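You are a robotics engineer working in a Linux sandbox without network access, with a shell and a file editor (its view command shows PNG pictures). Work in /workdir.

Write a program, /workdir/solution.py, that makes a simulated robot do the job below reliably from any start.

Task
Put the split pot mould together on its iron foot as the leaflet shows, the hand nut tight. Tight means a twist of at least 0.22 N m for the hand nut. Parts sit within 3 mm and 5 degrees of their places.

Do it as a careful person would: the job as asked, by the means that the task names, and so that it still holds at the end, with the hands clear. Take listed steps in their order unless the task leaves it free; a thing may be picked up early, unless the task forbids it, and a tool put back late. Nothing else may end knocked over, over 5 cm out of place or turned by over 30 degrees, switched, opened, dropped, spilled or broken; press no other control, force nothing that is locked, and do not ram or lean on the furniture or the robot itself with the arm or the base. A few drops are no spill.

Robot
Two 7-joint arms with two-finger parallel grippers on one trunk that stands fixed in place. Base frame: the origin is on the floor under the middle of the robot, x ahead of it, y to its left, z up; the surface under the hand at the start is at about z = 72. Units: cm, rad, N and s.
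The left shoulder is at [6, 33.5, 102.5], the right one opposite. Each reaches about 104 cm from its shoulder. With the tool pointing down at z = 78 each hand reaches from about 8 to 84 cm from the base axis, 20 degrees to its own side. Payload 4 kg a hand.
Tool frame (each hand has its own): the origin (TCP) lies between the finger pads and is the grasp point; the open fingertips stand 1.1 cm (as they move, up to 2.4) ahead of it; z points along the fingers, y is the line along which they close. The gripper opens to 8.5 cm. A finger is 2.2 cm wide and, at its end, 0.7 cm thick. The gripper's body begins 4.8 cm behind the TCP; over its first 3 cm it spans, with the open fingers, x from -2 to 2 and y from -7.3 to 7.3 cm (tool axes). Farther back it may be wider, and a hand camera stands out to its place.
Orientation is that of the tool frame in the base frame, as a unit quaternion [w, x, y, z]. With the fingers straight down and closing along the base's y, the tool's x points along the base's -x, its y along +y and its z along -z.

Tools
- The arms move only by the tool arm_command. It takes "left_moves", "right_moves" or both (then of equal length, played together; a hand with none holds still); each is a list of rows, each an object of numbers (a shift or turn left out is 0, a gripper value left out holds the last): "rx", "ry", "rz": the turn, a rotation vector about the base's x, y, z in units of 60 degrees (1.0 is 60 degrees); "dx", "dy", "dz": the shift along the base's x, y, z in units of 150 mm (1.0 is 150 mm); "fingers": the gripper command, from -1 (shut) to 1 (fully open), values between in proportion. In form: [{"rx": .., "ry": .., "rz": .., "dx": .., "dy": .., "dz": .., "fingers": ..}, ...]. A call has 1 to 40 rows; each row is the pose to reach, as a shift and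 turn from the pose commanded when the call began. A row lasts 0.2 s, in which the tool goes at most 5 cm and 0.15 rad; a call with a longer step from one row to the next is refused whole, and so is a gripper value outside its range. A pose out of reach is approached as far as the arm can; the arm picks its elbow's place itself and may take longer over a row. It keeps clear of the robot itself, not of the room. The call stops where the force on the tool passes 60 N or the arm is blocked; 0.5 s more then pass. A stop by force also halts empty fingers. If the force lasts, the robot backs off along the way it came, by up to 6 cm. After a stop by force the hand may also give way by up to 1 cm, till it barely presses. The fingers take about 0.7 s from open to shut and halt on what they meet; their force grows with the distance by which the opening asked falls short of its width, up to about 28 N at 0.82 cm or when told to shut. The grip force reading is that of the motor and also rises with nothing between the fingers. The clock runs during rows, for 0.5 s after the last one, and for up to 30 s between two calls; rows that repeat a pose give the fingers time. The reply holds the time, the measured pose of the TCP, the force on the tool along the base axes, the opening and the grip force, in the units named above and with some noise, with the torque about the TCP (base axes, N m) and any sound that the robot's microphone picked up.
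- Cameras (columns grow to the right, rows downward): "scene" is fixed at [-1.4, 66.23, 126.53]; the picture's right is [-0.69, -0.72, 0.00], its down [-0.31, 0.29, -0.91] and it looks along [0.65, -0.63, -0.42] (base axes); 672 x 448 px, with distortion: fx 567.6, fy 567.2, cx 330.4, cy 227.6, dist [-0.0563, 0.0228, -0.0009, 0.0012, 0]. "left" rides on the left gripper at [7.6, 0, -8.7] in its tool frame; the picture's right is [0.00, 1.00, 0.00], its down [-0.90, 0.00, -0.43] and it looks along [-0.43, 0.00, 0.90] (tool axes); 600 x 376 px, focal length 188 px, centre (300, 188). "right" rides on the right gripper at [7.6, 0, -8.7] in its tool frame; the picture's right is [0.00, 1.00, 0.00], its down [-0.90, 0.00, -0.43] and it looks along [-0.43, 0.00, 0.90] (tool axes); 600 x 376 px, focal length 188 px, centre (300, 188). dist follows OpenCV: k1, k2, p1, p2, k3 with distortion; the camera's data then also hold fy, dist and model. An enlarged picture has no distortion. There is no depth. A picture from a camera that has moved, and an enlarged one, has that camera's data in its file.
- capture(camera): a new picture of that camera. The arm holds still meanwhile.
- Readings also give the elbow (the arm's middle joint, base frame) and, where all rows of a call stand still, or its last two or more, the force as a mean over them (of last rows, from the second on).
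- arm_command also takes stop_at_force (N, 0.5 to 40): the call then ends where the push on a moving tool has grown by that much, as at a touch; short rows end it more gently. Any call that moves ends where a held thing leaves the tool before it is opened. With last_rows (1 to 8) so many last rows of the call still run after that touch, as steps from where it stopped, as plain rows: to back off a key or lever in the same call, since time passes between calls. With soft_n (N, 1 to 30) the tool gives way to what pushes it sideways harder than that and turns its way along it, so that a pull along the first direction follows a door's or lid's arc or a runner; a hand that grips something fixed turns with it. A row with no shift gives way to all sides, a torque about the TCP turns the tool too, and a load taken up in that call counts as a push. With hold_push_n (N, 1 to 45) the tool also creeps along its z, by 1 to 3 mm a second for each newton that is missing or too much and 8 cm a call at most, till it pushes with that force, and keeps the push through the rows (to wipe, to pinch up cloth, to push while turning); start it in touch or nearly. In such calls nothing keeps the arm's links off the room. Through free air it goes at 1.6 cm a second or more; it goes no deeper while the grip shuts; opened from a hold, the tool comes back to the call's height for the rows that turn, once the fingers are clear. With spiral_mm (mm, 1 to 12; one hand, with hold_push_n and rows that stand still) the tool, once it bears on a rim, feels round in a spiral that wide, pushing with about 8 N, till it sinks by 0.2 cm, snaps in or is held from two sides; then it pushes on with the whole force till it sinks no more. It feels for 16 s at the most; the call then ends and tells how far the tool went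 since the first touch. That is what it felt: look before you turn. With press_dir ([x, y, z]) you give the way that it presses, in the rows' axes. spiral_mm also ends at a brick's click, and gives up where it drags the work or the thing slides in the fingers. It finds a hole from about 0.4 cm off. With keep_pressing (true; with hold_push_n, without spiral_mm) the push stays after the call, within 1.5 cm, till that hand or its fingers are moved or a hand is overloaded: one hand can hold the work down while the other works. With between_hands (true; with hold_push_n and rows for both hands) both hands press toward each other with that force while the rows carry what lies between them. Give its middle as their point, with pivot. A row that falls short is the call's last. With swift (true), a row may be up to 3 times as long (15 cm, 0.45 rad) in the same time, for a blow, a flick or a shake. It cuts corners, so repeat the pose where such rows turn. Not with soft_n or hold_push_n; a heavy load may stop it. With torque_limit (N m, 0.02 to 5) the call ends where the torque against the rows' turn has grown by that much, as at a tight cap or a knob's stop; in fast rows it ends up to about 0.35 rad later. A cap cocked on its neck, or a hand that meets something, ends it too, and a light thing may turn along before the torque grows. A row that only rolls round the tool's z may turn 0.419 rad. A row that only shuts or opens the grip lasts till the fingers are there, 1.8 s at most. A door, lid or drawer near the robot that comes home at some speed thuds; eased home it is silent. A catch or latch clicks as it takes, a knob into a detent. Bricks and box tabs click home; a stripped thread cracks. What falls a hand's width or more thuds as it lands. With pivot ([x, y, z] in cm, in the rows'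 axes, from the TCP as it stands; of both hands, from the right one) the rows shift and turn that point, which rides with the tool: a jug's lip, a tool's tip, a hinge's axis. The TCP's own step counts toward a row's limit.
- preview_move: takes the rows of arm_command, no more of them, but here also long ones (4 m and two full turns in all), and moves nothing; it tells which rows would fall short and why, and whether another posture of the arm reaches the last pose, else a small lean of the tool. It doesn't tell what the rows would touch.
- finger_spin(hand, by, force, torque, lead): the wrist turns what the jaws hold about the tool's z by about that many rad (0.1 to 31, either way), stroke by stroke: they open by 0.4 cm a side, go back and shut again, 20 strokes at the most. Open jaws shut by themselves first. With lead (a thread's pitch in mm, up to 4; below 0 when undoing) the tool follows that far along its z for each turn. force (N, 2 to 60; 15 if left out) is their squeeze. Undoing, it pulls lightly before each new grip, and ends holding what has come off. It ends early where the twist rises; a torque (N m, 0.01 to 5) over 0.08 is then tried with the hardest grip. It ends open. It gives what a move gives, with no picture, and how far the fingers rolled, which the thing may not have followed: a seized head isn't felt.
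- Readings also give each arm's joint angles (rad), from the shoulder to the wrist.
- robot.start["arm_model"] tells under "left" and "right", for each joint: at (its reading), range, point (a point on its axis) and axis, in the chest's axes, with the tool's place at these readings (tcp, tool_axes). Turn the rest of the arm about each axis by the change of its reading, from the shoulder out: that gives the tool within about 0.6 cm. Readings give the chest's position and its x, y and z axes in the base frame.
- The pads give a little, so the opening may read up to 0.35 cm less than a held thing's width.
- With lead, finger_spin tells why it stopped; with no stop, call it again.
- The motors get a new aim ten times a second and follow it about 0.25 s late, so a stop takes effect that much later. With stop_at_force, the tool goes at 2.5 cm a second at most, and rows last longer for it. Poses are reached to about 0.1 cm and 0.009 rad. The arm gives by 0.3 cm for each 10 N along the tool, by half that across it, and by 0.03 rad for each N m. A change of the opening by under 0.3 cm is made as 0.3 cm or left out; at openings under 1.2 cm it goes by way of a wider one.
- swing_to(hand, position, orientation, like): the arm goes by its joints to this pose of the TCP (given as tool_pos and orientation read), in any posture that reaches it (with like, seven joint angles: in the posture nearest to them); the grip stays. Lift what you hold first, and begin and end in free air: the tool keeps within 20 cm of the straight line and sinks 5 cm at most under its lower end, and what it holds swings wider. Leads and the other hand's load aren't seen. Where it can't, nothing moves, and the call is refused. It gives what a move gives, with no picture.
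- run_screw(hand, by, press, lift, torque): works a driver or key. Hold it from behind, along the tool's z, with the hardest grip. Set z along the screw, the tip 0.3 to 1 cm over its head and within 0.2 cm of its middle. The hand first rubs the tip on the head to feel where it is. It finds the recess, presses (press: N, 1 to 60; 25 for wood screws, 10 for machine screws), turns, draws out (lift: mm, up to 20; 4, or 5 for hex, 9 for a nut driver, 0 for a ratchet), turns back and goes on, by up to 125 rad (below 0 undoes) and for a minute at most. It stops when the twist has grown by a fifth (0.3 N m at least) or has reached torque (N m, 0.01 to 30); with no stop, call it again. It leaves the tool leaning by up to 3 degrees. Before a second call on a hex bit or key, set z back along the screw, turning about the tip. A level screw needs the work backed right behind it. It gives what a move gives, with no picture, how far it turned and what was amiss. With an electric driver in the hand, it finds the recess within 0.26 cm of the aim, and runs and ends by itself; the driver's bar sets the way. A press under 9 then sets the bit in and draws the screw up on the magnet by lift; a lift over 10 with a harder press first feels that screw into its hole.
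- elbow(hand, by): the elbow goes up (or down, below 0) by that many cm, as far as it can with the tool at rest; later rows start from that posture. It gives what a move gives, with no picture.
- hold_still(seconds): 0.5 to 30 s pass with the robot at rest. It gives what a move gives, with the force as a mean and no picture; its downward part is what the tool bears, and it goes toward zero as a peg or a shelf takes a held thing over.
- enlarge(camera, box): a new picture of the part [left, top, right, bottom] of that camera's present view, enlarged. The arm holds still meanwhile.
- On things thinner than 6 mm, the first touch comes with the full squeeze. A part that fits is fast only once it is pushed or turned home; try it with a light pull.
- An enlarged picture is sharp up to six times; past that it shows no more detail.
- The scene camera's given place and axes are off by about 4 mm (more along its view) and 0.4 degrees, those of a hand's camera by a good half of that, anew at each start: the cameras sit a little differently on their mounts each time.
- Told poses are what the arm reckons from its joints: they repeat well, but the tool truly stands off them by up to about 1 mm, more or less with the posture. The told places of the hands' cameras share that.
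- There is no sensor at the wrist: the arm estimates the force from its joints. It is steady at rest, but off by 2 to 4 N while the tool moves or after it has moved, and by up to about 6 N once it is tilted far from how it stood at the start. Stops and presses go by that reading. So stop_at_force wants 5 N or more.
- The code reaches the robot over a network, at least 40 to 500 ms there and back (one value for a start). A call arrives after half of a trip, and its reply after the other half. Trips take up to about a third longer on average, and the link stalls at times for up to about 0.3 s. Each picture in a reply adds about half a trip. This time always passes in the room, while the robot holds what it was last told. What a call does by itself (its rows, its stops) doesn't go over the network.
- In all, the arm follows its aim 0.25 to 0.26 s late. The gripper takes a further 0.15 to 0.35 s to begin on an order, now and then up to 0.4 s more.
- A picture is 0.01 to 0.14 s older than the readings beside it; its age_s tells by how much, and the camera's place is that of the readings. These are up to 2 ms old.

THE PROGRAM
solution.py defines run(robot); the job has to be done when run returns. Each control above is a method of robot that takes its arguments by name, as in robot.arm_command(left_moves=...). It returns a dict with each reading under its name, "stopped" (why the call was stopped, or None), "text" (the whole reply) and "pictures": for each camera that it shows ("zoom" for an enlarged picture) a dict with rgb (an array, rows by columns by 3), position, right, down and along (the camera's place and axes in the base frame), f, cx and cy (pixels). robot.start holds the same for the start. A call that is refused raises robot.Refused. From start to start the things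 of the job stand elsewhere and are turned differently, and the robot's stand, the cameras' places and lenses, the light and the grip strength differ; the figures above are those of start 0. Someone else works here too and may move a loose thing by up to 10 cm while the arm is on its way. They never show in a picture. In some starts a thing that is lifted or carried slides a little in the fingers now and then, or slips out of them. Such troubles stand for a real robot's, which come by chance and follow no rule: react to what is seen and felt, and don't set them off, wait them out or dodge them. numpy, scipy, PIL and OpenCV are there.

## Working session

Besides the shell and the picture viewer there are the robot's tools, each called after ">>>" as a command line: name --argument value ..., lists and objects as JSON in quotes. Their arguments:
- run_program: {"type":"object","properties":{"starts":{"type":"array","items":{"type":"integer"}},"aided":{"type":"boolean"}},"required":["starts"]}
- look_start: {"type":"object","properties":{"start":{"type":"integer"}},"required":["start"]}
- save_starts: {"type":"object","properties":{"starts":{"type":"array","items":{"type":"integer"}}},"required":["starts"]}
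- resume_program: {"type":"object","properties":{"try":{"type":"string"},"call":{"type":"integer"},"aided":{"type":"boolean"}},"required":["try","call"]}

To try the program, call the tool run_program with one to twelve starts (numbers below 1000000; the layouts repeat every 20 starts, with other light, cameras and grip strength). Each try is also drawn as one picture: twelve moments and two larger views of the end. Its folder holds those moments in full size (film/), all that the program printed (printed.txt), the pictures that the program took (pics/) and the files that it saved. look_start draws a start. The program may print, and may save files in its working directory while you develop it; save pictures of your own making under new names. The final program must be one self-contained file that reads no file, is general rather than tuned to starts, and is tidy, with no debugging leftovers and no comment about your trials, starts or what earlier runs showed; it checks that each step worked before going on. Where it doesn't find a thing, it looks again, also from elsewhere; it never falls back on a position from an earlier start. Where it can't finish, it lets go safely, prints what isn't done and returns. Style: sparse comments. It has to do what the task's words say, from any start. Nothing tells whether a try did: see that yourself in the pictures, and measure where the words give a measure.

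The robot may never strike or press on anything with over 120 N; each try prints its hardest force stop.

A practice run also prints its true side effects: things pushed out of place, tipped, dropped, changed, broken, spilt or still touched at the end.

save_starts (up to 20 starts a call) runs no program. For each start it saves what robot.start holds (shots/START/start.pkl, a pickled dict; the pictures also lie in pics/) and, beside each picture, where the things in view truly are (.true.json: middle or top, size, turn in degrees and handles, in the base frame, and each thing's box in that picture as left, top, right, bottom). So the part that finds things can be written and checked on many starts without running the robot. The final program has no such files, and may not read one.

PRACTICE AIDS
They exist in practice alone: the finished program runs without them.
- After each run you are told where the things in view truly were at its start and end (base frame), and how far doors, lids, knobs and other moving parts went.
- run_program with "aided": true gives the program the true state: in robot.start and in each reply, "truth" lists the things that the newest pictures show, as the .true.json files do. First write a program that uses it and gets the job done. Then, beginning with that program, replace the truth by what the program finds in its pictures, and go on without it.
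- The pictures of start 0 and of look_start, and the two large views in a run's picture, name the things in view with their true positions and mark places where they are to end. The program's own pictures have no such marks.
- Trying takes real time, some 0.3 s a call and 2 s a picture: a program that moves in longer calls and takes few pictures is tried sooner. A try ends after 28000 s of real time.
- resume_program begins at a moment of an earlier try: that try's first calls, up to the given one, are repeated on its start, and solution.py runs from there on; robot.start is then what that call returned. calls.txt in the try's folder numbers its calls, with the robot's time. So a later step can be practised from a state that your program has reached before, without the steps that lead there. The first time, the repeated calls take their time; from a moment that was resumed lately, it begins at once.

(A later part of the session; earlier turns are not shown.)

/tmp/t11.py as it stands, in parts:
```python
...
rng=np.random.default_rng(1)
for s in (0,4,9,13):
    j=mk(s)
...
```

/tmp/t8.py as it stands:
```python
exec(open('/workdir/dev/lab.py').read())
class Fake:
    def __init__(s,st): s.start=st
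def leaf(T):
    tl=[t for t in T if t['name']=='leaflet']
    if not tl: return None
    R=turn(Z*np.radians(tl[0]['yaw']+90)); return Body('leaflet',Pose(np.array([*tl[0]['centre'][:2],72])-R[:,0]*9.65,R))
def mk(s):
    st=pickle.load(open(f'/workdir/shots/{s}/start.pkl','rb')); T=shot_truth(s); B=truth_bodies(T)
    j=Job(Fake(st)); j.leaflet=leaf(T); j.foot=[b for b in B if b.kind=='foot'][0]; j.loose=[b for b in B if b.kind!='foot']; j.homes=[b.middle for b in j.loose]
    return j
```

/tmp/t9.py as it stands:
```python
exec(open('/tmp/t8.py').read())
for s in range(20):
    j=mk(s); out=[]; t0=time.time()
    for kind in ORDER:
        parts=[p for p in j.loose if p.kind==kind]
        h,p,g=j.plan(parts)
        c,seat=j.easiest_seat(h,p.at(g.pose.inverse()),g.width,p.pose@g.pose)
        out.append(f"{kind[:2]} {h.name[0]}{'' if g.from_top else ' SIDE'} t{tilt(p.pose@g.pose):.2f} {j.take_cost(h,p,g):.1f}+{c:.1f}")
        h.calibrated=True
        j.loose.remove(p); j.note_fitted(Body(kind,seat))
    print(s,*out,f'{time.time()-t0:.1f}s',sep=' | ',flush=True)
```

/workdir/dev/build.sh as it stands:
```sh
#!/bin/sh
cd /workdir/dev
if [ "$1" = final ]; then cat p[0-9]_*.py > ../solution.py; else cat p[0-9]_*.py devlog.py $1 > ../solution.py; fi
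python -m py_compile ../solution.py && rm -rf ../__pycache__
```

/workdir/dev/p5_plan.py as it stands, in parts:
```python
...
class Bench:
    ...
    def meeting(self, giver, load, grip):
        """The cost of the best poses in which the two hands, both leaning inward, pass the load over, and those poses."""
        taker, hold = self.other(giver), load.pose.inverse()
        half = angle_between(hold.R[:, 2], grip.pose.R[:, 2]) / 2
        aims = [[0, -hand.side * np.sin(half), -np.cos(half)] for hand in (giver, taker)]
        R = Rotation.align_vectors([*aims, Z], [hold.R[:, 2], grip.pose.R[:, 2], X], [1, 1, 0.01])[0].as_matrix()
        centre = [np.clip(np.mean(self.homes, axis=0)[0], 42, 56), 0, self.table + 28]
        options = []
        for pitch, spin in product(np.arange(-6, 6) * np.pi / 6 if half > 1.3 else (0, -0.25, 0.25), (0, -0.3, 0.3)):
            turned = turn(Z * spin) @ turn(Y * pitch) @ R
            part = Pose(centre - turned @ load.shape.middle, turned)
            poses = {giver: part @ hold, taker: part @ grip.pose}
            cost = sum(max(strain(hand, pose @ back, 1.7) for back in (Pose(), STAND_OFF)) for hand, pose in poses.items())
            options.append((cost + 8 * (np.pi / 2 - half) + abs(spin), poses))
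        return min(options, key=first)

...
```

```bash
cd /workdir/dev; sed -i 's/b=cheapest(j.receiving_grips.*$/b=j.receiving_grip(h,p.at(g.pose.inverse()),g.width); b=b if b[1] else None/' /tmp/t11.py; (python /tmp/t9.py > /tmp/t9.out 2>&1 &) ; timeout 550 python /tmp/t11.py | cut -c1-420; cut -c1-200 /tmp/t9.out
```

```text
0 | core | 1s up[1. 0. 0.] r t0.00 [0.8 w-1.7..-1.6 b1.1..1.4 s11][0.8 w-0.1..-0.0 b1.1..1.4 s11] fp0.1 | 2s up[ 0.9  0.5 -0. ] r t0.00 [0.8 w1.5..1.6 b1.1..1.4 s11][0.8 w-1.1..-1.1 b1.1..1.4 s11] fp0.1 | 0s up[ 0.9 -0.5 -0. ] r t0.26 [0.8 w1.4..1.5 b1.1..1.3 s11][0.8 w0.9..1.0 b1.1..1.4 s10] fp0.1 | 1s up[0.8 0.3 0.5] r t0.65 [0.8 w-1.7..-1.6 b1.1..1.4 s11][0.8 w-0.1..-0.0 b1.1..1.4 s11] fp0.1
0 | narrow | 0s up[1. 0. 0.] l t0.00 [0.8 w1.5..1.6 b1.1..1.4 s11][0.8 w-1.7..-1.6 b1.1..1.4 s11] fp0.5 | up[-1.  0.  0.] NONE [66.  6. 74.] | 1s up[0. 1. 0.] l t0.26 [0.7 w-1.8..-1.7 b1.1..1.3 s11][0.7 w-0.2..-0.2 b1.1..1.4 s10] fp0.1 | 0s up[-0.9 -0.1  0.5] l t0.07 [0.7 w-1.8..-1.7 b1.1..1.3 s11][0.6 w1.3..1.3 b1.1..1.4 s10] fp0.1
0 | wide | 0s up[1. 0. 0.] r t0.00 [0.8 w0.2..0.3 b1.0..1.3 s10][0.8 w-0.1..-0.0 b1.2..1.4 s11] fp0.8 | 0s up[-1.  0.  0.] r t0.26 [0.8 w-0.1..0.0 b1.1..1.4 s10][0.8 w-0.4..-0.3 b1.2..1.4 s11] fp0.1 | 0s up[-0.8 -0.4  0.5] l t0.56 [0.8 w-0.1..0.0 b1.1..1.4 s10][0.8 w-0.4..-0.3 b1.2..1.4 s11] fp0.1
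0 | plate | 61s up[ 0.  0. -1.] l t0.00 [1.6 w-0.0..0.3 b1.3..1.7 s11][1.6 w1.5..1.8 b1.3..1.7 s11] fp0.2 | 11s up[ 0.6  0.  -0.8] l t0.09 [1.2 w-1.3..-1.1 b1.2..1.5 s11][1.2 w0.3..0.5 b1.3..1.5 s11] fp0.2
0 | nut | 4s up[ 0.  0. -1.] l t0.00 [1.6 w1.3..1.6 b1.3..1.7 s11][1.6 w-0.3..0.0 b1.3..1.7 s11] fp0.3 | 0s up[1.  0.3 0. ] l t0.00 [0.8 w-1.7..-1.6 b1.1..1.4 s11][0.8 w-0.1..-0.0 b1.1..1.4 s11] fp0.1 | 1s up[ 0.6  0.  -0.8] l t0.20 [1.2 w-1.3..-1.1 b1.3..1.5 s11][1.2 w0.3..0.5 b1.3..1.5 s11] fp0.2
4 | core | 2s up[1. 0. 0.] r t0.00 [0.8 w-1.6..-1.5 b0.9..1.3 s8][0.8 w-0.0..0.1 b1.0..1.3 s7] fp0.1 | 1s up[ 0.9  0.5 -0. ] r t0.00 [0.8 w-1.5..-1.4 b0.9..1.3 s8][0.8 w0.5..0.6 b1.0..1.3 s7] fp0.1 | 0s up[ 0.9 -0.5 -0. ] r t0.00 NOPASS | 0s up[0.6 0.  0.8] lT t0.45 
4 | narrow | 1s up[1. 0. 0.] r t0.00 [0.8 w1.6..1.8 b0.9..1.3 s8][0.8 w-1.6..-1.5 b1.0..1.3 s7] fp0.6 | 0s up[-1.  0.  0.] r t0.00 [0.8 w-1.5..-1.4 b0.9..1.3 s8][0.8 w1.5..1.7 b1.0..1.3 s7] fp0.1 | 1s up[0. 1. 0.] r t0.00 [0.8 w1.6..1.8 b0.9..1.3 s9][0.8 w-0.0..0.1 b1.0..1.3 s7] fp0.1 | 1s up[-0.2  1.   0.2] r t0.27 [0.8 w-1.5..-1.4 b0.9..1.3 s9][0.8 w-0.0..0.1 b1.0..1.3 s7] fp0.1
4 | wide | 1s up[1. 0. 0.] r t0.00 [0.8 w-0.3..-0.1 b0.9..1.3 s10][0.8 w-0.0..0.1 b1.0..1.4 s5] fp0.1 | 1s up[-1.  0.  0.] l t0.26 [0.8 w-0.0..0.1 b0.9..1.3 s9][0.8 w0.3..0.4 b1.0..1.3 s5] fp0.1 | 0s up[ 0.3 -0.1  0.9] lT t0.35 
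4 | plate | 67s up[ 0.  0. -1.] l t0.00 [1.6 w1.2..1.7 b1.3..1.7 s11][1.6 w-0.4..0.1 b1.3..1.7 s11] fp0.2 | 19s up[ 0.6  0.  -0.8] l t0.09 [1.2 w-1.2..-0.8 b1.2..1.5 s10][1.2 w0.4..0.7 b1.2..1.5 s10] fp0.2
4 | nut | 1s up[ 0.  0. -1.] l t0.00 [1.6 w-0.1..0.4 b1.3..1.7 s11][1.6 w1.4..1.9 b1.3..1.7 s11] fp1.7 | 0s up[1.  0.3 0. ] l t0.00 [0.8 w-1.6..-1.5 b0.9..1.3 s7][0.8 w-0.0..0.1 b0.9..1.3 s8] fp0.1 | 0s up[ 1.   0.  -0.2] l t0.27 [0.9 w-1.4..-1.2 b1.0..1.4 s9][0.9 w0.1..0.3 b1.0..1.4 s9] fp0.2
9 | core | 2s up[1. 0. 0.] r t0.00 [0.8 w1.6..1.8 b0.9..1.3 s8][0.8 w-1.6..-1.5 b1.0..1.3 s7] fp0.1 | 2s up[ 0.9  0.5 -0. ] r t0.00 [0.8 w1.6..1.8 b0.9..1.3 s8][0.8 w-1.0..-0.9 b1.0..1.3 s7] fp0.1 | 1s up[ 0.9 -0.5 -0. ] r t0.00 [0.8 w1.6..1.8 b0.9..1.3 s7][0.8 w-0.6..-0.4 b1.0..1.3 s7] fp0.1 | 2s up[0.7 0.6 0.2] r t0.24 [0.8 w1.6..1.8 b0.9..1.3 s8][0.8 w-1.0..-0.9 b1.0..1.3 s7] fp0.1
9 | narrow | 1s up[1. 0. 0.] r t0.00 [0.8 w1.6..1.8 b0.9..1.3 s8][0.8 w-1.6..-1.5 b1.0..1.3 s7] fp0.1 | 1s up[-1.  0.  0.] r t0.00 [0.8 w1.6..1.8 b0.9..1.3 s8][0.8 w1.5..1.7 b1.0..1.3 s7] fp0.1 | 1s up[0. 1. 0.] r t0.00 [0.8 w-1.6..-1.5 b0.9..1.3 s7][0.8 w-0.0..0.1 b1.0..1.3 s7] fp0.1 | 0s up[0.9 0.  0.5] r t0.00 [0.6 w-1.7..-1.6 b0.9..1.3 s7][0.7 w-1.8..-1.7 b1.0..1.3 s6] fp0.1
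9 | wide | 1s up[1. 0. 0.] l t0.00 [0.8 w0.2..0.4 b0.9..1.3 s6][0.8 w0.0..0.1 b1.0..1.4 s8] fp0.1 | 1s up[-1.  0.  0.] l t0.00 [0.8 w-0.3..-0.1 b0.9..1.3 s9][0.8 w-0.0..0.1 b1.0..1.4 s5] fp0.1 | 0s up[0.3 0.  0.9] lT t0.35 
9 | plate | 83s up[ 0.  0. -1.] l t0.00 [1.6 w1.2..1.7 b1.3..1.7 s11][1.6 w-0.4..0.1 b1.3..1.7 s10] fp0.3 | 27s up[ 0.3  0.  -0.9] r t0.08 [1.4 w-1.0..-0.5 b1.3..1.6 s10][1.4 w0.6..1.0 b1.3..1.6 s11] fp0.2
9 | nut | 2s up[ 0.  0. -1.] l t0.00 [1.6 w-0.1..0.4 b1.3..1.7 s11][1.6 w1.4..2.0 b1.3..1.7 s10] fp1.7 | 0s up[1.  0.3 0. ] l t0.00 [0.8 w-1.6..-1.5 b0.9..1.3 s7][0.8 w0.0..0.1 b0.9..1.3 s7] fp0.2 | 0s up[0.6 0.  0.8] l t0.20 NOPASS
13 | core | 2s up[1. 0. 0.] r t0.00 [0.8 w-1.6..-1.5 b1.0..1.3 s10][0.8 w-0.0..0.1 b1.0..1.4 s10] fp0.1 | 2s up[ 0.9  0.5 -0. ] r t0.00 [0.8 w1.6..1.7 b1.0..1.3 s10][0.8 w-1.1..-1.0 b1.1..1.4 s10] fp0.1 | 1s up[ 0.9 -0.5 -0. ] r t0.00 [0.8 w-1.6..-1.4 b1.0..1.3 s10][0.8 w-0.6..-0.5 b1.0..1.4 s10] fp0.1 | 0s up[0.2 0.3 0.9] rT t0.35 
13 | narrow | 1s up[1. 0. 0.] r t0.00 [0.8 w1.6..1.7 b1.0..1.3 s10][0.8 w-1.6..-1.5 b1.1..1.4 s10] fp0.1 | 0s up[-1.  0.  0.] r t0.00 NOPASS | 1s up[0. 1. 0.] r t0.00 [0.8 w1.6..1.7 b1.0..1.3 s10][0.8 w-0.1..0.0 b1.1..1.4 s10] fp0.1 | 0s up[0.6 0.  0.8] lT t0.45 
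13 | wide | 0s up[1. 0. 0.] l t0.00 [0.8 w0.2..0.4 b1.0..1.3 s10][0.8 w-0.0..0.0 b1.1..1.4 s10] fp0.9 | 0s up[-1.  0.  0.] l t0.00 [0.8 w0.2..0.4 b1.0..1.3 s10][0.8 w-0.1..0.0 b1.1..1.4 s10] fp0.1 | 0s up[0.8 0.3 0.5] l t0.54 [0.8 w-0.0..0.1 b1.0..1.3 s10][0.8 w-0.3..-0.2 b1.1..1.4 s10] fp0.2
13 | plate | 73s up[ 0.  0. -1.] l t0.00 [1.6 w1.1..1.5 b1.3..1.7 s11][1.6 w-0.5..-0.1 b1.3..1.7 s11] fp0.3 | 0s up[0.6 0.  0.8] rT t0.45 
13 | nut | 3s up[ 0.  0. -1.] l t0.00 [1.6 w1.3..1.8 b1.3..1.7 s11][1.6 w-0.2..0.2 b1.3..1.7 s11] fp0.2 | 0s up[1.  0.3 0. ] l t0.00 [0.8 w1.5..1.6 b1.0..1.3 s10][0.8 w-0.0..0.1 b1.0..1.3 s10] fp0.2 | 0s up[0.3 0.  0.9] l t0.12 NOPASS
0 | co r t0.00 1.5+0.1 | na r t0.00 0.3+0.1 | na l t0.00 1.6+0.2 | wi l t0.00 0.5+0.2 | wi r t0.00 2.6+0.1 | pl l t0.00 0.3+0.0 | nu l t0.00 0.2+0.0 | 3.5s
1 | co r t0.00 1.3+0.0 | na r t0.00 0.3+0.0 | na r t0.00 0.5+0.2 | wi r t0.00 0.6+0.1 | wi l t0.00 1.2+0.3 | pl l t0.00 0.5+0.0 | nu l t0.00 0.4+0.0 | 5.8s
2 | co r t0.00 1.4+0.0 | na r t0.00 0.4+0.0 | na r t0.00 0.4+0.1 | wi l t0.00 1.1+0.1 | wi l t0.00 0.4+0.7 | pl l t0.00 0.3+0.0 | nu l t0.00 0.2+0.0 | 5.3s
3 | co r t0.00 1.3+0.0 | na r t0.00 0.3+0.1 | na r t0.25 1.5+1.0 | wi l t0.00 1.3+0.0 | wi l t0.00 0.5+0.2 | pl l t0.00 0.4+0.0 | nu l t0.00 0.2+0.0 | 5.3s
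4 | co r t0.00 1.5+0.1 | na r t0.00 0.4+0.0 | na r t0.00 0.7+0.3 | wi r t0.00 1.0+0.0 | wi l t0.00 1.1+0.0 | pl l t0.00 0.4+0.0 | nu l t0.00 0.1+0.0 | 3.8s
5 | co r t0.00 1.6+0.1 | na r t0.00 0.5+0.1 | na r t0.00 0.5+0.6 | wi l t0.00 1.1+0.2 | wi l t0.00 0.4+0.1 | pl l t0.00 0.2+0.0 | nu l t0.00 0.1+0.0 | 5.3s
6 | co r t0.25 2.3+1.1 | na l t0.00 1.8+0.1 | na r t0.25 2.0+2.7 | wi l t0.00 0.1+0.1 | wi l t0.00 3.2+0.2 | pl l t0.00 0.3+0.0 | nu l t0.00 0.1+0.0 | 5.3s
7 | co r t0.00 1.8+0.1 | na r t0.00 0.4+0.0 | na r t0.00 0.7+1.2 | wi l t0.00 1.1+0.3 | wi l t0.00 0.4+2.2 | pl l t0.00 0.2+0.0 | nu r t0.00 0.7+0.0 | 4.2s
8 | co r t0.00 1.1+0.1 | na r t0.00 0.3+0.1 | na r t0.00 0.4+0.1 | wi r t0.00 0.6+0.1 | wi l t0.00 1.3+0.7 | pl l t0.00 0.4+0.0 | nu l t0.00 0.4+0.0 | 4.4s
9 | co r t0.00 1.5+0.1 | na r t0.00 0.1+0.0 | na r t0.00 0.1+0.1 | wi r t0.00 0.8+0.1 | wi l t0.00 1.3+0.0 | pl l t0.00 0.6+0.0 | nu l t0.00 0.3+0.0 | 3.7s
10 | co l t0.00 1.3+0.1 | na l t0.00 0.7+0.1 | na r t0.25 5.4+2.2 | wi l t0.00 0.1+0.1 | wi l t0.00 0.2+1.2 | pl l t0.00 0.1+0.0 | nu l t0.00 0.0+0.0 | 3.0s
11 | co r t0.00 1.2+0.0 | na r t0.00 0.8+0.0 | na l t0.00 1.6+0.3 | wi l t0.00 0.5+0.0 | wi l t0.25 1.2+1.0 | pl l t0.00 0.4+0.1 | nu r t0.00 0.5+0.0 | 5.3s
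12 | co r t0.00 1.5+0.0 | na r t0.00 0.1+0.1 | na r t0.00 0.3+0.3 | wi r t0.00 1.0+0.0 | wi l t0.00 1.5+0.2 | pl l t0.00 0.5+0.0 | nu r t0.00 1.3+0.0 | 6.8s
13 | co r t0.00 1.4+0.1 | na r t0.00 0.3+0.1 | na r t0.00 0.6+0.0 | wi l t0.00 1.2+0.1 | wi l t0.00 0.4+0.1 | pl l t0.00 0.3+0.0 | nu l t0.00 0.5+0.0 | 5.2s
14 | co r t0.00 1.4+0.0 | na r t0.00 0.4+0.0 | na r t0.00 2.1+0.0 | wi l t0.00 1.2+0.2 | wi l t0.25 1.3+1.8 | pl l t0.00 0.6+0.0 | nu l t0.00 0.2+0.0 | 3.8s
15 | co r t0.00 1.2+0.1 | na r t0.00 0.3+0.0 | na r t0.00 0.4+1.6 | wi r t0.00 0.9+0.0 | wi l t0.00 1.2+0.8 | pl l t0.00 0.4+0.0 | nu r t0.00 0.7+0.0 | 6.4s
16 | co l t0.00 1.2+0.1 | na l t0.00 0.7+0.1 | na l t0.00 4.1+0.1 | wi l t0.00 0.0+0.1 | wi l t0.00 0.3+0.2 | pl l t0.00 0.3+0.0 | nu l t0.00 0.0+0.0 | 3.6s
17 | co r t0.00 1.4+0.0 | na r t0.00 0.2+0.0 | na r t0.00 0.7+0.3 | wi r t0.00 0.8+0.2 | wi l t0.00 1.1+0.0 | pl l t0.00 0.4+0.0 | nu l t0.00 0.3+0.0 | 5.0s
18 | co l t0.00 1.6+0.0 | na r t0.00 1.1+0.1 | na r t0.00 0.4+0.0 | wi l t0.00 0.3+0.1 | wi l t0.00 0.5+0.2 | pl l t0.00 0.5+0.0 | nu l t0.00 0.3+0.0 | 4.1s
19 | co l t0.00 1.5+0.0 | na l t0.00 1.0+0.0 | na r t0.00 1.2+0.1 | wi l t0.00 0.1+0.1 | wi l t0.00 0.4+0.2 | pl l t0.00 0.3+0.0 | nu l t0.00 0.1+0.0 | 3.5s
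```

```bash
cd /workdir/dev; sed -i 's|cost + 8 \* (np.pi / 2 - half) + abs(spin)|cost - 8 * half + abs(spin)|' p5_plan.py; sed -i 's/for s in (0,4,9,13)/for s in (0,4)/' /tmp/t11.py; timeout 550 python /tmp/t11.py | grep "plate\|nut" | cut -c1-220; ./build.sh sab.py
```

```text
0 | plate | 2s up[ 0.  0. -1.] l t0.00 [1.6 w-0.0..0.3 b1.3..1.7 s11][1.6 w1.5..1.8 b1.3..1.7 s11] fp0.2 | 0s up[ 0.6  0.  -0.8] l t0.09 [1.2 w-1.3..-1.1 b1.2..1.5 s11][1.2 w0.3..0.5 b1.3..1.5 s11] fp0.3
0 | nut | 3s up[ 0.  0. -1.] l t0.00 [1.6 w1.3..1.6 b1.3..1.7 s11][1.6 w-0.3..0.0 b1.3..1.7 s11] fp0.2 | 0s up[1.  0.3 0. ] l t0.00 [0.8 w-1.7..-1.6 b1.1..1.4 s11][0.8 w-0.1..-0.0 b1.1..1.4 s11] fp0.2 | 0s up[ 0.6  0.  -
4 | plate | 2s up[ 0.  0. -1.] l t0.00 [1.6 w1.2..1.7 b1.3..1.7 s11][1.6 w-0.4..0.1 b1.3..1.7 s11] fp0.3 | 0s up[ 0.6  0.  -0.8] l t0.09 [1.2 w-1.2..-0.8 b1.2..1.5 s10][1.2 w0.4..0.7 b1.2..1.5 s10] fp0.2
4 | nut | 1s up[ 0.  0. -1.] l t0.00 [1.6 w-0.1..0.4 b1.3..1.7 s11][1.6 w1.4..1.9 b1.3..1.7 s11] fp1.7 | 0s up[1.  0.3 0. ] l t0.00 [0.8 w-1.6..-1.5 b0.9..1.3 s7][0.8 w-0.0..0.1 b0.9..1.3 s8] fp0.2 | 0s up[ 1.   0.  -0.2
```

>>> run_program --starts '[0,9]' --aided true

```text
start 0: the program ran to its end; ended at 1440 s after 529 calls; force stops 0; side effects: none; picture: runs/020_start0/film.png
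truly, at the start (base frame, cm): iron mould foot middle [45.7, 2.6, 77.8], turned 6.0 degrees; dovetailed core middle [59.7, -8.6, 75.5], turned -58.0 degrees; wide mould cheek middle [67.4, -3.5, 75.5], turned -5.0 degrees; wide mould cheek middle [58.6, 4.4, 75.5], turned 174.0 degrees; narrow mould cheek middle [66.5, 6.9, 75.5], turned -104.0 degrees; narrow mould cheek middle [52.6, -20.2, 75.5], turned -167.0 degrees; clamp plate middle [62.4, 16.2, 72.8], turned -11.0 degrees; hand nut middle [47.6, 23.3, 72.8], turned 43.0 degrees; trigger of the sprayer middle [71.2, -40.1, 89.1], turned to -0.0 degrees (shut 0.0, open 20.0); spray head of the water sprayer middle [70.8, -42.3, 83.1], turned -100.0 degrees; blank plywood tag middle [53.0, 34.0, 72.1], turned -90.0 degrees
truly, at the end (base frame, cm): iron mould foot middle [45.7, 2.6, 77.8], turned 6.0 degrees; dovetailed core middle [45.7, 2.6, 77.1], turned -84.0 degrees; wide mould cheek middle [45.4, 5.9, 77.1], turned 97.0 degrees; wide mould cheek middle [46.2, -0.8, 77.1], turned -83.0 degrees; narrow mould cheek middle [49.2, 3.0, 77.1], turned 7.0 degrees; narrow mould cheek middle [42.3, 2.1, 77.1], turned -173.0 degrees; clamp plate middle [45.8, 2.6, 81.4], turned -7.0 degrees; hand nut middle [45.7, 2.6, 83.1], turned -122.0 degrees; spray head of the water sprayer middle [70.8, -42.3, 83.1], turned -100.0 degrees; rubber stamp middle [49.0, 49.0, 75.9], turned 90.0 degrees; trigger of the sprayer middle [71.2, -40.1, 89.1], turned to -0.0 degrees (shut 0.0, open 20.0); blank plywood tag middle [53.0, 34.0, 72.1], turned -90.0 degrees; ink pad middle [53.0, 62.0, 72.8], turned -90.0 degrees; water sprayer middle [70.5, -44.0, 79.8], turned -100.0 degrees
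truly, parts that move: trigger of the sprayer turns from 0 (shut) to 20 (open) degrees: -0 at the start, -0 to -0 on the way, -0 at the end
The mould is together and the hand nut is tight.

start 9: the program ran to its end; ended at 996 s after 360 calls; force stops 0; side effects: none; picture: runs/020_start9/film.png
truly, at the start (base frame, cm): iron mould foot middle [49.3, -11.8, 77.8], turned -142.0 degrees; dovetailed core middle [35.6, -6.8, 75.5], turned 9.0 degrees; wide mould cheek middle [48.2, 6.7, 75.5], turned -103.0 degrees; wide mould cheek middle [54.2, 17.6, 75.5], turned 148.0 degrees; narrow mould cheek middle [37.6, -28.5, 75.5], turned 177.0 degrees; narrow mould cheek middle [44.5, -26.5, 75.5], turned -46.0 degrees; clamp plate middle [36.1, 3.9, 72.8], turned -100.0 degrees; hand nut middle [34.2, 17.8, 72.8], turned -161.0 degrees; trigger of the sprayer middle [61.2, -50.1, 89.1], turned to -0.0 degrees (shut 0.0, open 20.0); spray head of the water sprayer middle [60.8, -52.3, 83.1], turned -100.0 degrees; small bristle brush middle [62.0, -40.0, 73.7], turned 105.0 degrees; water sprayer middle [60.5, -54.0, 79.8], turned -100.0 degrees; blank plywood tag middle [43.0, 24.0, 72.1], turned -90.0 degrees; sanding block middle [67.0, -24.0, 73.5], turned 80.0 degrees; leaflet middle [74.3, 6.2, 85.3], turned -94.0 degrees
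truly, at the end (base frame, cm): iron mould foot middle [49.3, -11.7, 77.8], turned -142.0 degrees; dovetailed core middle [49.3, -11.7, 77.1], turned 39.0 degrees; wide mould cheek middle [51.5, -14.5, 77.1], turned -51.0 degrees; wide mould cheek middle [47.1, -8.9, 77.1], turned 129.0 degrees; narrow mould cheek middle [46.6, -13.8, 77.1], turned -141.0 degrees; narrow mould cheek middle [52.0, -9.5, 77.1], turned 38.0 degrees; clamp plate middle [49.3, -11.8, 81.4], turned -106.0 degrees; hand nut middle [49.3, -11.7, 83.1], turned 119.0 degrees; spray head of the water sprayer middle [60.8, -52.3, 83.1], turned -100.0 degrees; trigger of the sprayer middle [61.2, -50.1, 89.1], turned to -0.0 degrees (shut 0.0, open 20.0); rubber stamp middle [39.0, 39.0, 75.9], turned 90.0 degrees; water sprayer middle [60.5, -54.0, 79.8], turned -100.0 degrees; ink pad middle [43.0, 52.0, 72.8], turned -90.0 degrees; small bristle brush middle [62.0, -40.0, 73.7], turned 105.0 degrees; blank plywood tag middle [43.0, 24.0, 72.1], turned -90.0 degrees; kitchen scale tare button middle [36.4, 74.5, 73.9], slid to -0.0 (shut 0.0, open 0.2)
truly, parts that move: trigger of the sprayer turns from 0 (shut) to 20 (open) degrees: -0 at the start, -0 to -0 on the way, -0 at the end; kitchen scale tare button slides from 0 (shut) to 2 (open) mm: -0 at the start, -0 to -0 on the way, -0 at the end
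The mould is together and the hand nut is tight.
```

```bash
cd /workdir; for r in 020_start0 020_start9; do echo == $r; grep "TROUBLE in add\|SABOT\|< inspect\|> add\|< insert\|heard\|REFUSED\|> set_down\|> pass_over\|confirm\|finger_spin" runs/$r/dev.txt | cut -c1-215; done
```

```text
== 020_start0
[11 23s] > add core
[39 103s] < insert cpu 0.2 off [-0.08 -0.03  0.02]
[42 106s] fit/confirm/add v[15] core [45.65  2.57 73.63] yaw 6.1 lean 0.0 support 0.93 | true [45.7, 2.6] z[73.6, 80.6] yaw -84.0 tilt 0
[42 106s] > add narrow
[58 141s] < insert cpu 0.1 off [ 0.   -0.01  0.06]
[61 144s] fit/confirm/add v[22] narrow [42.32  2.23 73.66] yaw -173.6 lean 0.3 support 0.94 | true [42.3, 2.2] z[73.6, 80.6] yaw -174.0 tilt 0
[61 144s] > add narrow
[90 212s] < insert cpu 0.1 off [ 0.   -0.02  0.12]
[93 216s] fit/confirm/add v[35] narrow [49.21  2.96 73.58] yaw 6.6 lean 0.0 support 0.97 | true [49.1, 3.0] z[73.6, 80.6] yaw 7.0 tilt 0
[93 216s] > add wide
[104 236s] TROUBLE in add the wide cheek slipped out of the fingers
[122 286s] < inspect cpu 1.9 suspect wide [47.03 12.86 73.56] yaw 88.7 lean 90.0 -> wide [53.68 10.48 73.64] yaw 69.3 lean 90.0 up [-0.99 -0.1   0.  ] | true [50.3, 11.7] z[71.5, 75.6] yaw 69.0 tilt 90
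[122 286s] > add wide
[140 338s] TROUBLE in add the wide cheek slipped out of the fingers
[158 390s] < inspect cpu 2.3 suspect wide [54.7  -3.26 73.56] yaw 22.0 lean 90.0 -> wide [54.76 -3.22 73.57] yaw 40.2 lean 89.9 up [-0.99  0.1   0.  ] | true [57.0, -5.9] z[71.5, 75.6] yaw 41.0 tilt 90
[158 390s] > add wide
[168 416s] > pass_over left
[183 453s] > set_down right
[187 463s] > add wide
[203 496s] < insert cpu 0.1 off [ 0.01 -0.07  2.15]
[206 499s] fit/confirm/add v[72] wide [46.2  -0.76 73.7 ] yaw -83.3 lean 0.2 support 0.96 | true [46.1, -0.8] z[73.6, 80.6] yaw -83.0 tilt 0
[206 499s] > add wide
[216 524s] > pass_over left
[230 559s] TROUBLE in add the wide cheek doesn't sit in the fingers as it should
[230 559s] > set_down right
[244 594s] > add wide
[261 633s] < insert cpu 0.1 off [-0.04  0.13  2.2 ]
[264 636s] fit/confirm/add v[87] wide [45.46  5.98 73.7 ] yaw 96.8 lean 0.1 support 0.97 | true [45.4, 6.0] z[73.6, 80.6] yaw 97.0 tilt 0
[264 636s] > add plate
[277 663s] SABOTAGE plate
[277 663s] > pass_over left
[293 715s] > set_down right
[298 730s] TROUBLE in add dropped on purpose
[316 771s] < inspect cpu 0.5 suspect plate [60.08 -8.94 73.69] yaw 179.6 lean 180.0 -> plate [59.99 -8.89 73.72] yaw -179.5 lean 179.5 up [ 0.   -0.01 -1.  ] | true [60.0, -8.9] z[72.0, 73.7] yaw -132.0 tilt 180
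[316 771s] > add plate
[325 790s] > pass_over right
[339 832s] > set_down left
[343 844s] > add plate
[354 861s]    cmd10 l  [58.83  4.25 87.71] F [ 0.2 -0.6 -0.4] M [-0.03  0.19  0.08] w 0.0 j7 1.658 STOP stopped in row 7 (left hand): the held thing left the tool; the commanded pose is now the measured one heard=th
[354 861s] TROUBLE in add the clamp plate slipped out of the fingers
[372 904s] < inspect cpu 0.5 suspect plate [58.8   5.74 71.99] yaw 1.4 lean 0.0 -> plate [58.77  5.76 72.07] yaw 2.9 lean 0.1 up [0. 0. 1.] | true [58.6, 5.8] z[72.0, 73.7] yaw -5.0 tilt 0
[372 904s] > add plate
[389 936s] < insert cpu 0.1 off [ 0.   -0.01  0.11]
[392 938s] fit/confirm/add v[123] plate [45.86  2.55 80.73] yaw 0.4 lean 0.3 support 0.87 | true [45.8, 2.6] z[80.6, 82.3] yaw -7.0 tilt 0
[392 938s] > add nut
[404 959s] SABOTAGE nut
[404 959s] > pass_over left
[419 998s] > set_down right
[425 1017s] TROUBLE in add dropped on purpose
[443 1060s] < inspect cpu 1.0 suspect nut [60.87 -9.75 73.63] yaw -140.8 lean 90.0 -> nut [59.36 -8.13 73.58] yaw 44.5 lean 89.2 up [0.96 0.28 0.01] | true [59.9, -8.7] z[71.3, 75.8] yaw 42.0 tilt 90
[443 1060s] > add nut
[453 1080s] > pass_over right
[469 1122s] > set_down left
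[473 1134s] > add nut
[484 1150s]    cmd10 l  [58.68  4.26 87.77] F [1.4 0.6 0.9] M [-0.21  0.25 -0.15] w 0.0 j7 1.358 STOP stopped in row 6 (left hand): the held thing left the tool; the commanded pose is now the measured one heard=thud
[484 1150s] TROUBLE in add the hand nut slipped out of the fingers
[501 1188s] < inspect cpu 1.0 suspect nut [ 65.35 -11.34  71.99] yaw 8.4 lean 0.0 -> nut [ 65.2  -11.29  71.99] yaw 16.5 lean 0.8 up [-0.   -0.01  1.  ] | true [65.2, -11.3] z[72.0, 73.7] yaw -104.0 tilt 0
[501 1188s] > add nut
[519 1227s] < insert cpu 0.2 off [-0.05 -0.01  0.7 ]
[520 1278s]    finger_spin r {'by': 12.5, 'force': 15, 'torque': 0.15, 'lead': 1.25} [45.67  2.61 85.42] F [ 1.5 -0.5 -0.1] M [ 0.19  0.17 -0.13] w 5.08 j7 -1.365  fingers rolled=12.497 strokes=5
[521 1339s]    finger_spin r {'by': 12.5, 'force': 15, 'torque': 0.15, 'lead': 1.25} [45.71  2.64 85.17] F [ 0.5 -0.7  0.5] M [ 0.23 -0.1   0.07] w 5.08 j7 -1.297  fingers rolled=12.497 strokes=6
[522 1401s]    finger_spin r {'by': 12.5, 'force': 15, 'torque': 0.15, 'lead': 1.25} [45.73  2.63 84.8 ] F [ 0.7 -1.2  1.8] M [ 0.29 -0.08 -0.12] w 5.08 j7 -1.243  fingers rolled=12.497 strokes=6
[523 1414s]    finger_spin r {'by': 12.5, 'force': 15, 'torque': 0.15, 'lead': 1.25} [45.71  2.64 84.81] F [ 0.9 -0.5 -0.2] M [ 0.12 -0.08 -0.07] w 5.08 j7 -1.607 STOP the twist at the wrist rose to the torque asked
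[524 1429s]    finger_spin r {'by': 1.2, 'force': 15, 'torque': 0.36, 'lead': 1.25} [45.72  2.62 84.76] F [ 0.7 -1.6 -0.1] M [ 0.4   0.02 -0.17] w 5.04 j7 -1.742 STOP the twist at the wrist rose to the torque asked 
[527 1432s] fit/confirm/add v[159] nut [45.69  2.59 82.34] yaw 27.6 lean 0.1 support 0.94 | true [45.7, 2.6] z[82.3, 84.0] yaw -122.0 tilt 0
== 020_start9
[12 29s] > add core
[39 93s] < insert cpu 0.2 off [-0.07  0.03  0.06]
[42 96s] fit/confirm/add v[15] core [ 49.24 -11.8   73.61] yaw 37.8 lean 0.1 support 0.92 | true [49.3, -11.7] z[73.6, 80.6] yaw 38.0 tilt 0
[42 96s] > add narrow
[58 129s] < insert cpu 0.1 off [0.1  0.05 0.07]
[61 132s] fit/confirm/add v[22] narrow [ 46.54 -13.93  73.6 ] yaw -142.1 lean 0.2 support 0.95 | true [46.6, -13.9] z[73.6, 80.6] yaw -142.0 tilt 0
[61 132s] > add narrow
[77 166s] < insert cpu 0.1 off [0.02 0.01 0.07]
[80 169s] fit/confirm/add v[29] narrow [52.06 -9.6  73.59] yaw 38.3 lean 0.0 support 0.96 | true [52.1, -9.5] z[73.6, 80.6] yaw 38.0 tilt 0
[80 169s] > add wide
[96 200s] < insert cpu 0.1 off [-0.01 -0.01  2.15]
[99 203s] fit/confirm/add v[36] wide [ 51.52 -14.58  73.61] yaw -51.1 lean 0.5 support 0.96 | true [51.5, -14.5] z[73.6, 80.6] yaw -51.0 tilt 0
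[99 203s] > add wide
[126 258s] TROUBLE in add the wide cheek doesn't sit in the fingers as it should
[126 258s] > set_down left
[140 292s] > add wide
[157 329s] < insert cpu 0.1 off [-0.03  0.06  1.86]
[160 332s] fit/confirm/add v[58] wide [47.12 -8.86 73.44] yaw 128.5 lean 0.2 support 0.96 | true [47.1, -8.9] z[73.6, 80.6] yaw 129.0 tilt 0
[160 332s] > add plate
[172 352s] SABOTAGE plate
[172 352s] > pass_over left
[186 397s] > set_down right
[191 412s] TROUBLE in add dropped on purpose
[210 456s] < inspect cpu 0.5 suspect plate [ 43.97 -27.04  73.68] yaw -171.3 lean 180.0 -> plate [ 44.01 -26.98  73.78] yaw -173.6 lean 179.6 up [ 0.01 -0.   -1.  ] | true [44.0, -26.9] z[72.0, 73.7] yaw -74.0 tilt 
[210 456s] > add plate
[219 471s] > pass_over right
[233 520s] > set_down left
[237 530s] > add plate
[253 560s] < insert cpu 0.1 off [ 0.01 -0.01 -0.  ]
[256 563s] fit/confirm/add v[83] plate [ 49.28 -11.75  80.59] yaw -1.3 lean 0.1 support 0.85 | true [49.3, -11.8] z[80.6, 82.3] yaw -106.0 tilt 0
[256 563s] > add nut
[268 583s] SABOTAGE nut
[268 583s] > pass_over left
[283 621s] > set_down right
[288 637s] TROUBLE in add dropped on purpose
[306 679s] < inspect cpu 5.9 suspect nut [ 44.48 -27.43  71.98] yaw 8.2 lean 0.0 -> nut [ 44.56 -26.2   73.6 ] yaw 5.6 lean 89.7 up [1.   0.05 0.01] | true [44.5, -27.0] z[71.3, 75.8] yaw 178.0 tilt 90
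[306 679s] > add nut
[315 703s] > pass_over right
[330 742s] > set_down left
[334 754s] > add nut
[351 779s] < insert cpu 0.2 off [-0.06 -0.01  0.75]
[352 830s]    finger_spin l {'by': 12.5, 'force': 15, 'torque': 0.15, 'lead': 1.25} [ 49.26 -11.7   85.45] F [-1.4 -0.9  0.5] M [ 0.18 -0.36 -0.02] w 4.87 j7 2.721  fingers rolled=12.497 strokes=5
[353 891s]    finger_spin l {'by': 12.5, 'force': 15, 'torque': 0.15, 'lead': 1.25} [ 49.31 -11.75  85.2 ] F [-1.3  0.2  1.1] M [ 0.04 -0.6  -0.03] w 4.75 j7 2.656  fingers rolled=12.497 strokes=5
[354 952s]    finger_spin l {'by': 12.5, 'force': 15, 'torque': 0.15, 'lead': 1.25} [ 49.26 -11.69  85.03] F [-1.3 -0.4  0.7] M [ 0.06 -0.49  0.  ] w 4.75 j7 2.588  fingers rolled=12.497 strokes=5
[355 975s]    finger_spin l {'by': 12.5, 'force': 15, 'torque': 0.15, 'lead': 1.25} [ 49.27 -11.69  85.02] F [-1.3 -1.   1.8] M [ 0.28 -0.33 -0.04] w 4.75 j7 0.197 STOP the twist at the wrist rose to the torque aske
[356 988s]    finger_spin l {'by': 1.2, 'force': 15, 'torque': 0.36, 'lead': 1.25} [ 49.28 -11.69  85.05] F [ 0.1 -0.5  0.6] M [ 0.19 -0.1  -0.02] w 4.75 j7 0.529 STOP the twist at the wrist rose to the torque asked
[359 990s] fit/confirm/add v[109] nut [ 49.26 -11.73  82.28] yaw 118.8 lean 0.1 support 0.91 | true [49.3, -11.7] z[82.3, 84.0] yaw 119.0 tilt 0
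```

```bash
cd /workdir/dev; ./build.sh; cat > /tmp/sum.sh <<'E'
#!/bin/sh
for r in "$@"; do echo "== $r $(tail -1 $r/dev.txt)"; grep "TROUBLE in add\|TROUBLE in survey\|< inspect\|heard\|REFUSED\|> pass_over\|spiral_mm\|Traceback" $r/dev.txt | cut -c1-170; done
E
chmod +x /tmp/sum.sh
```

```text
(no output)
```

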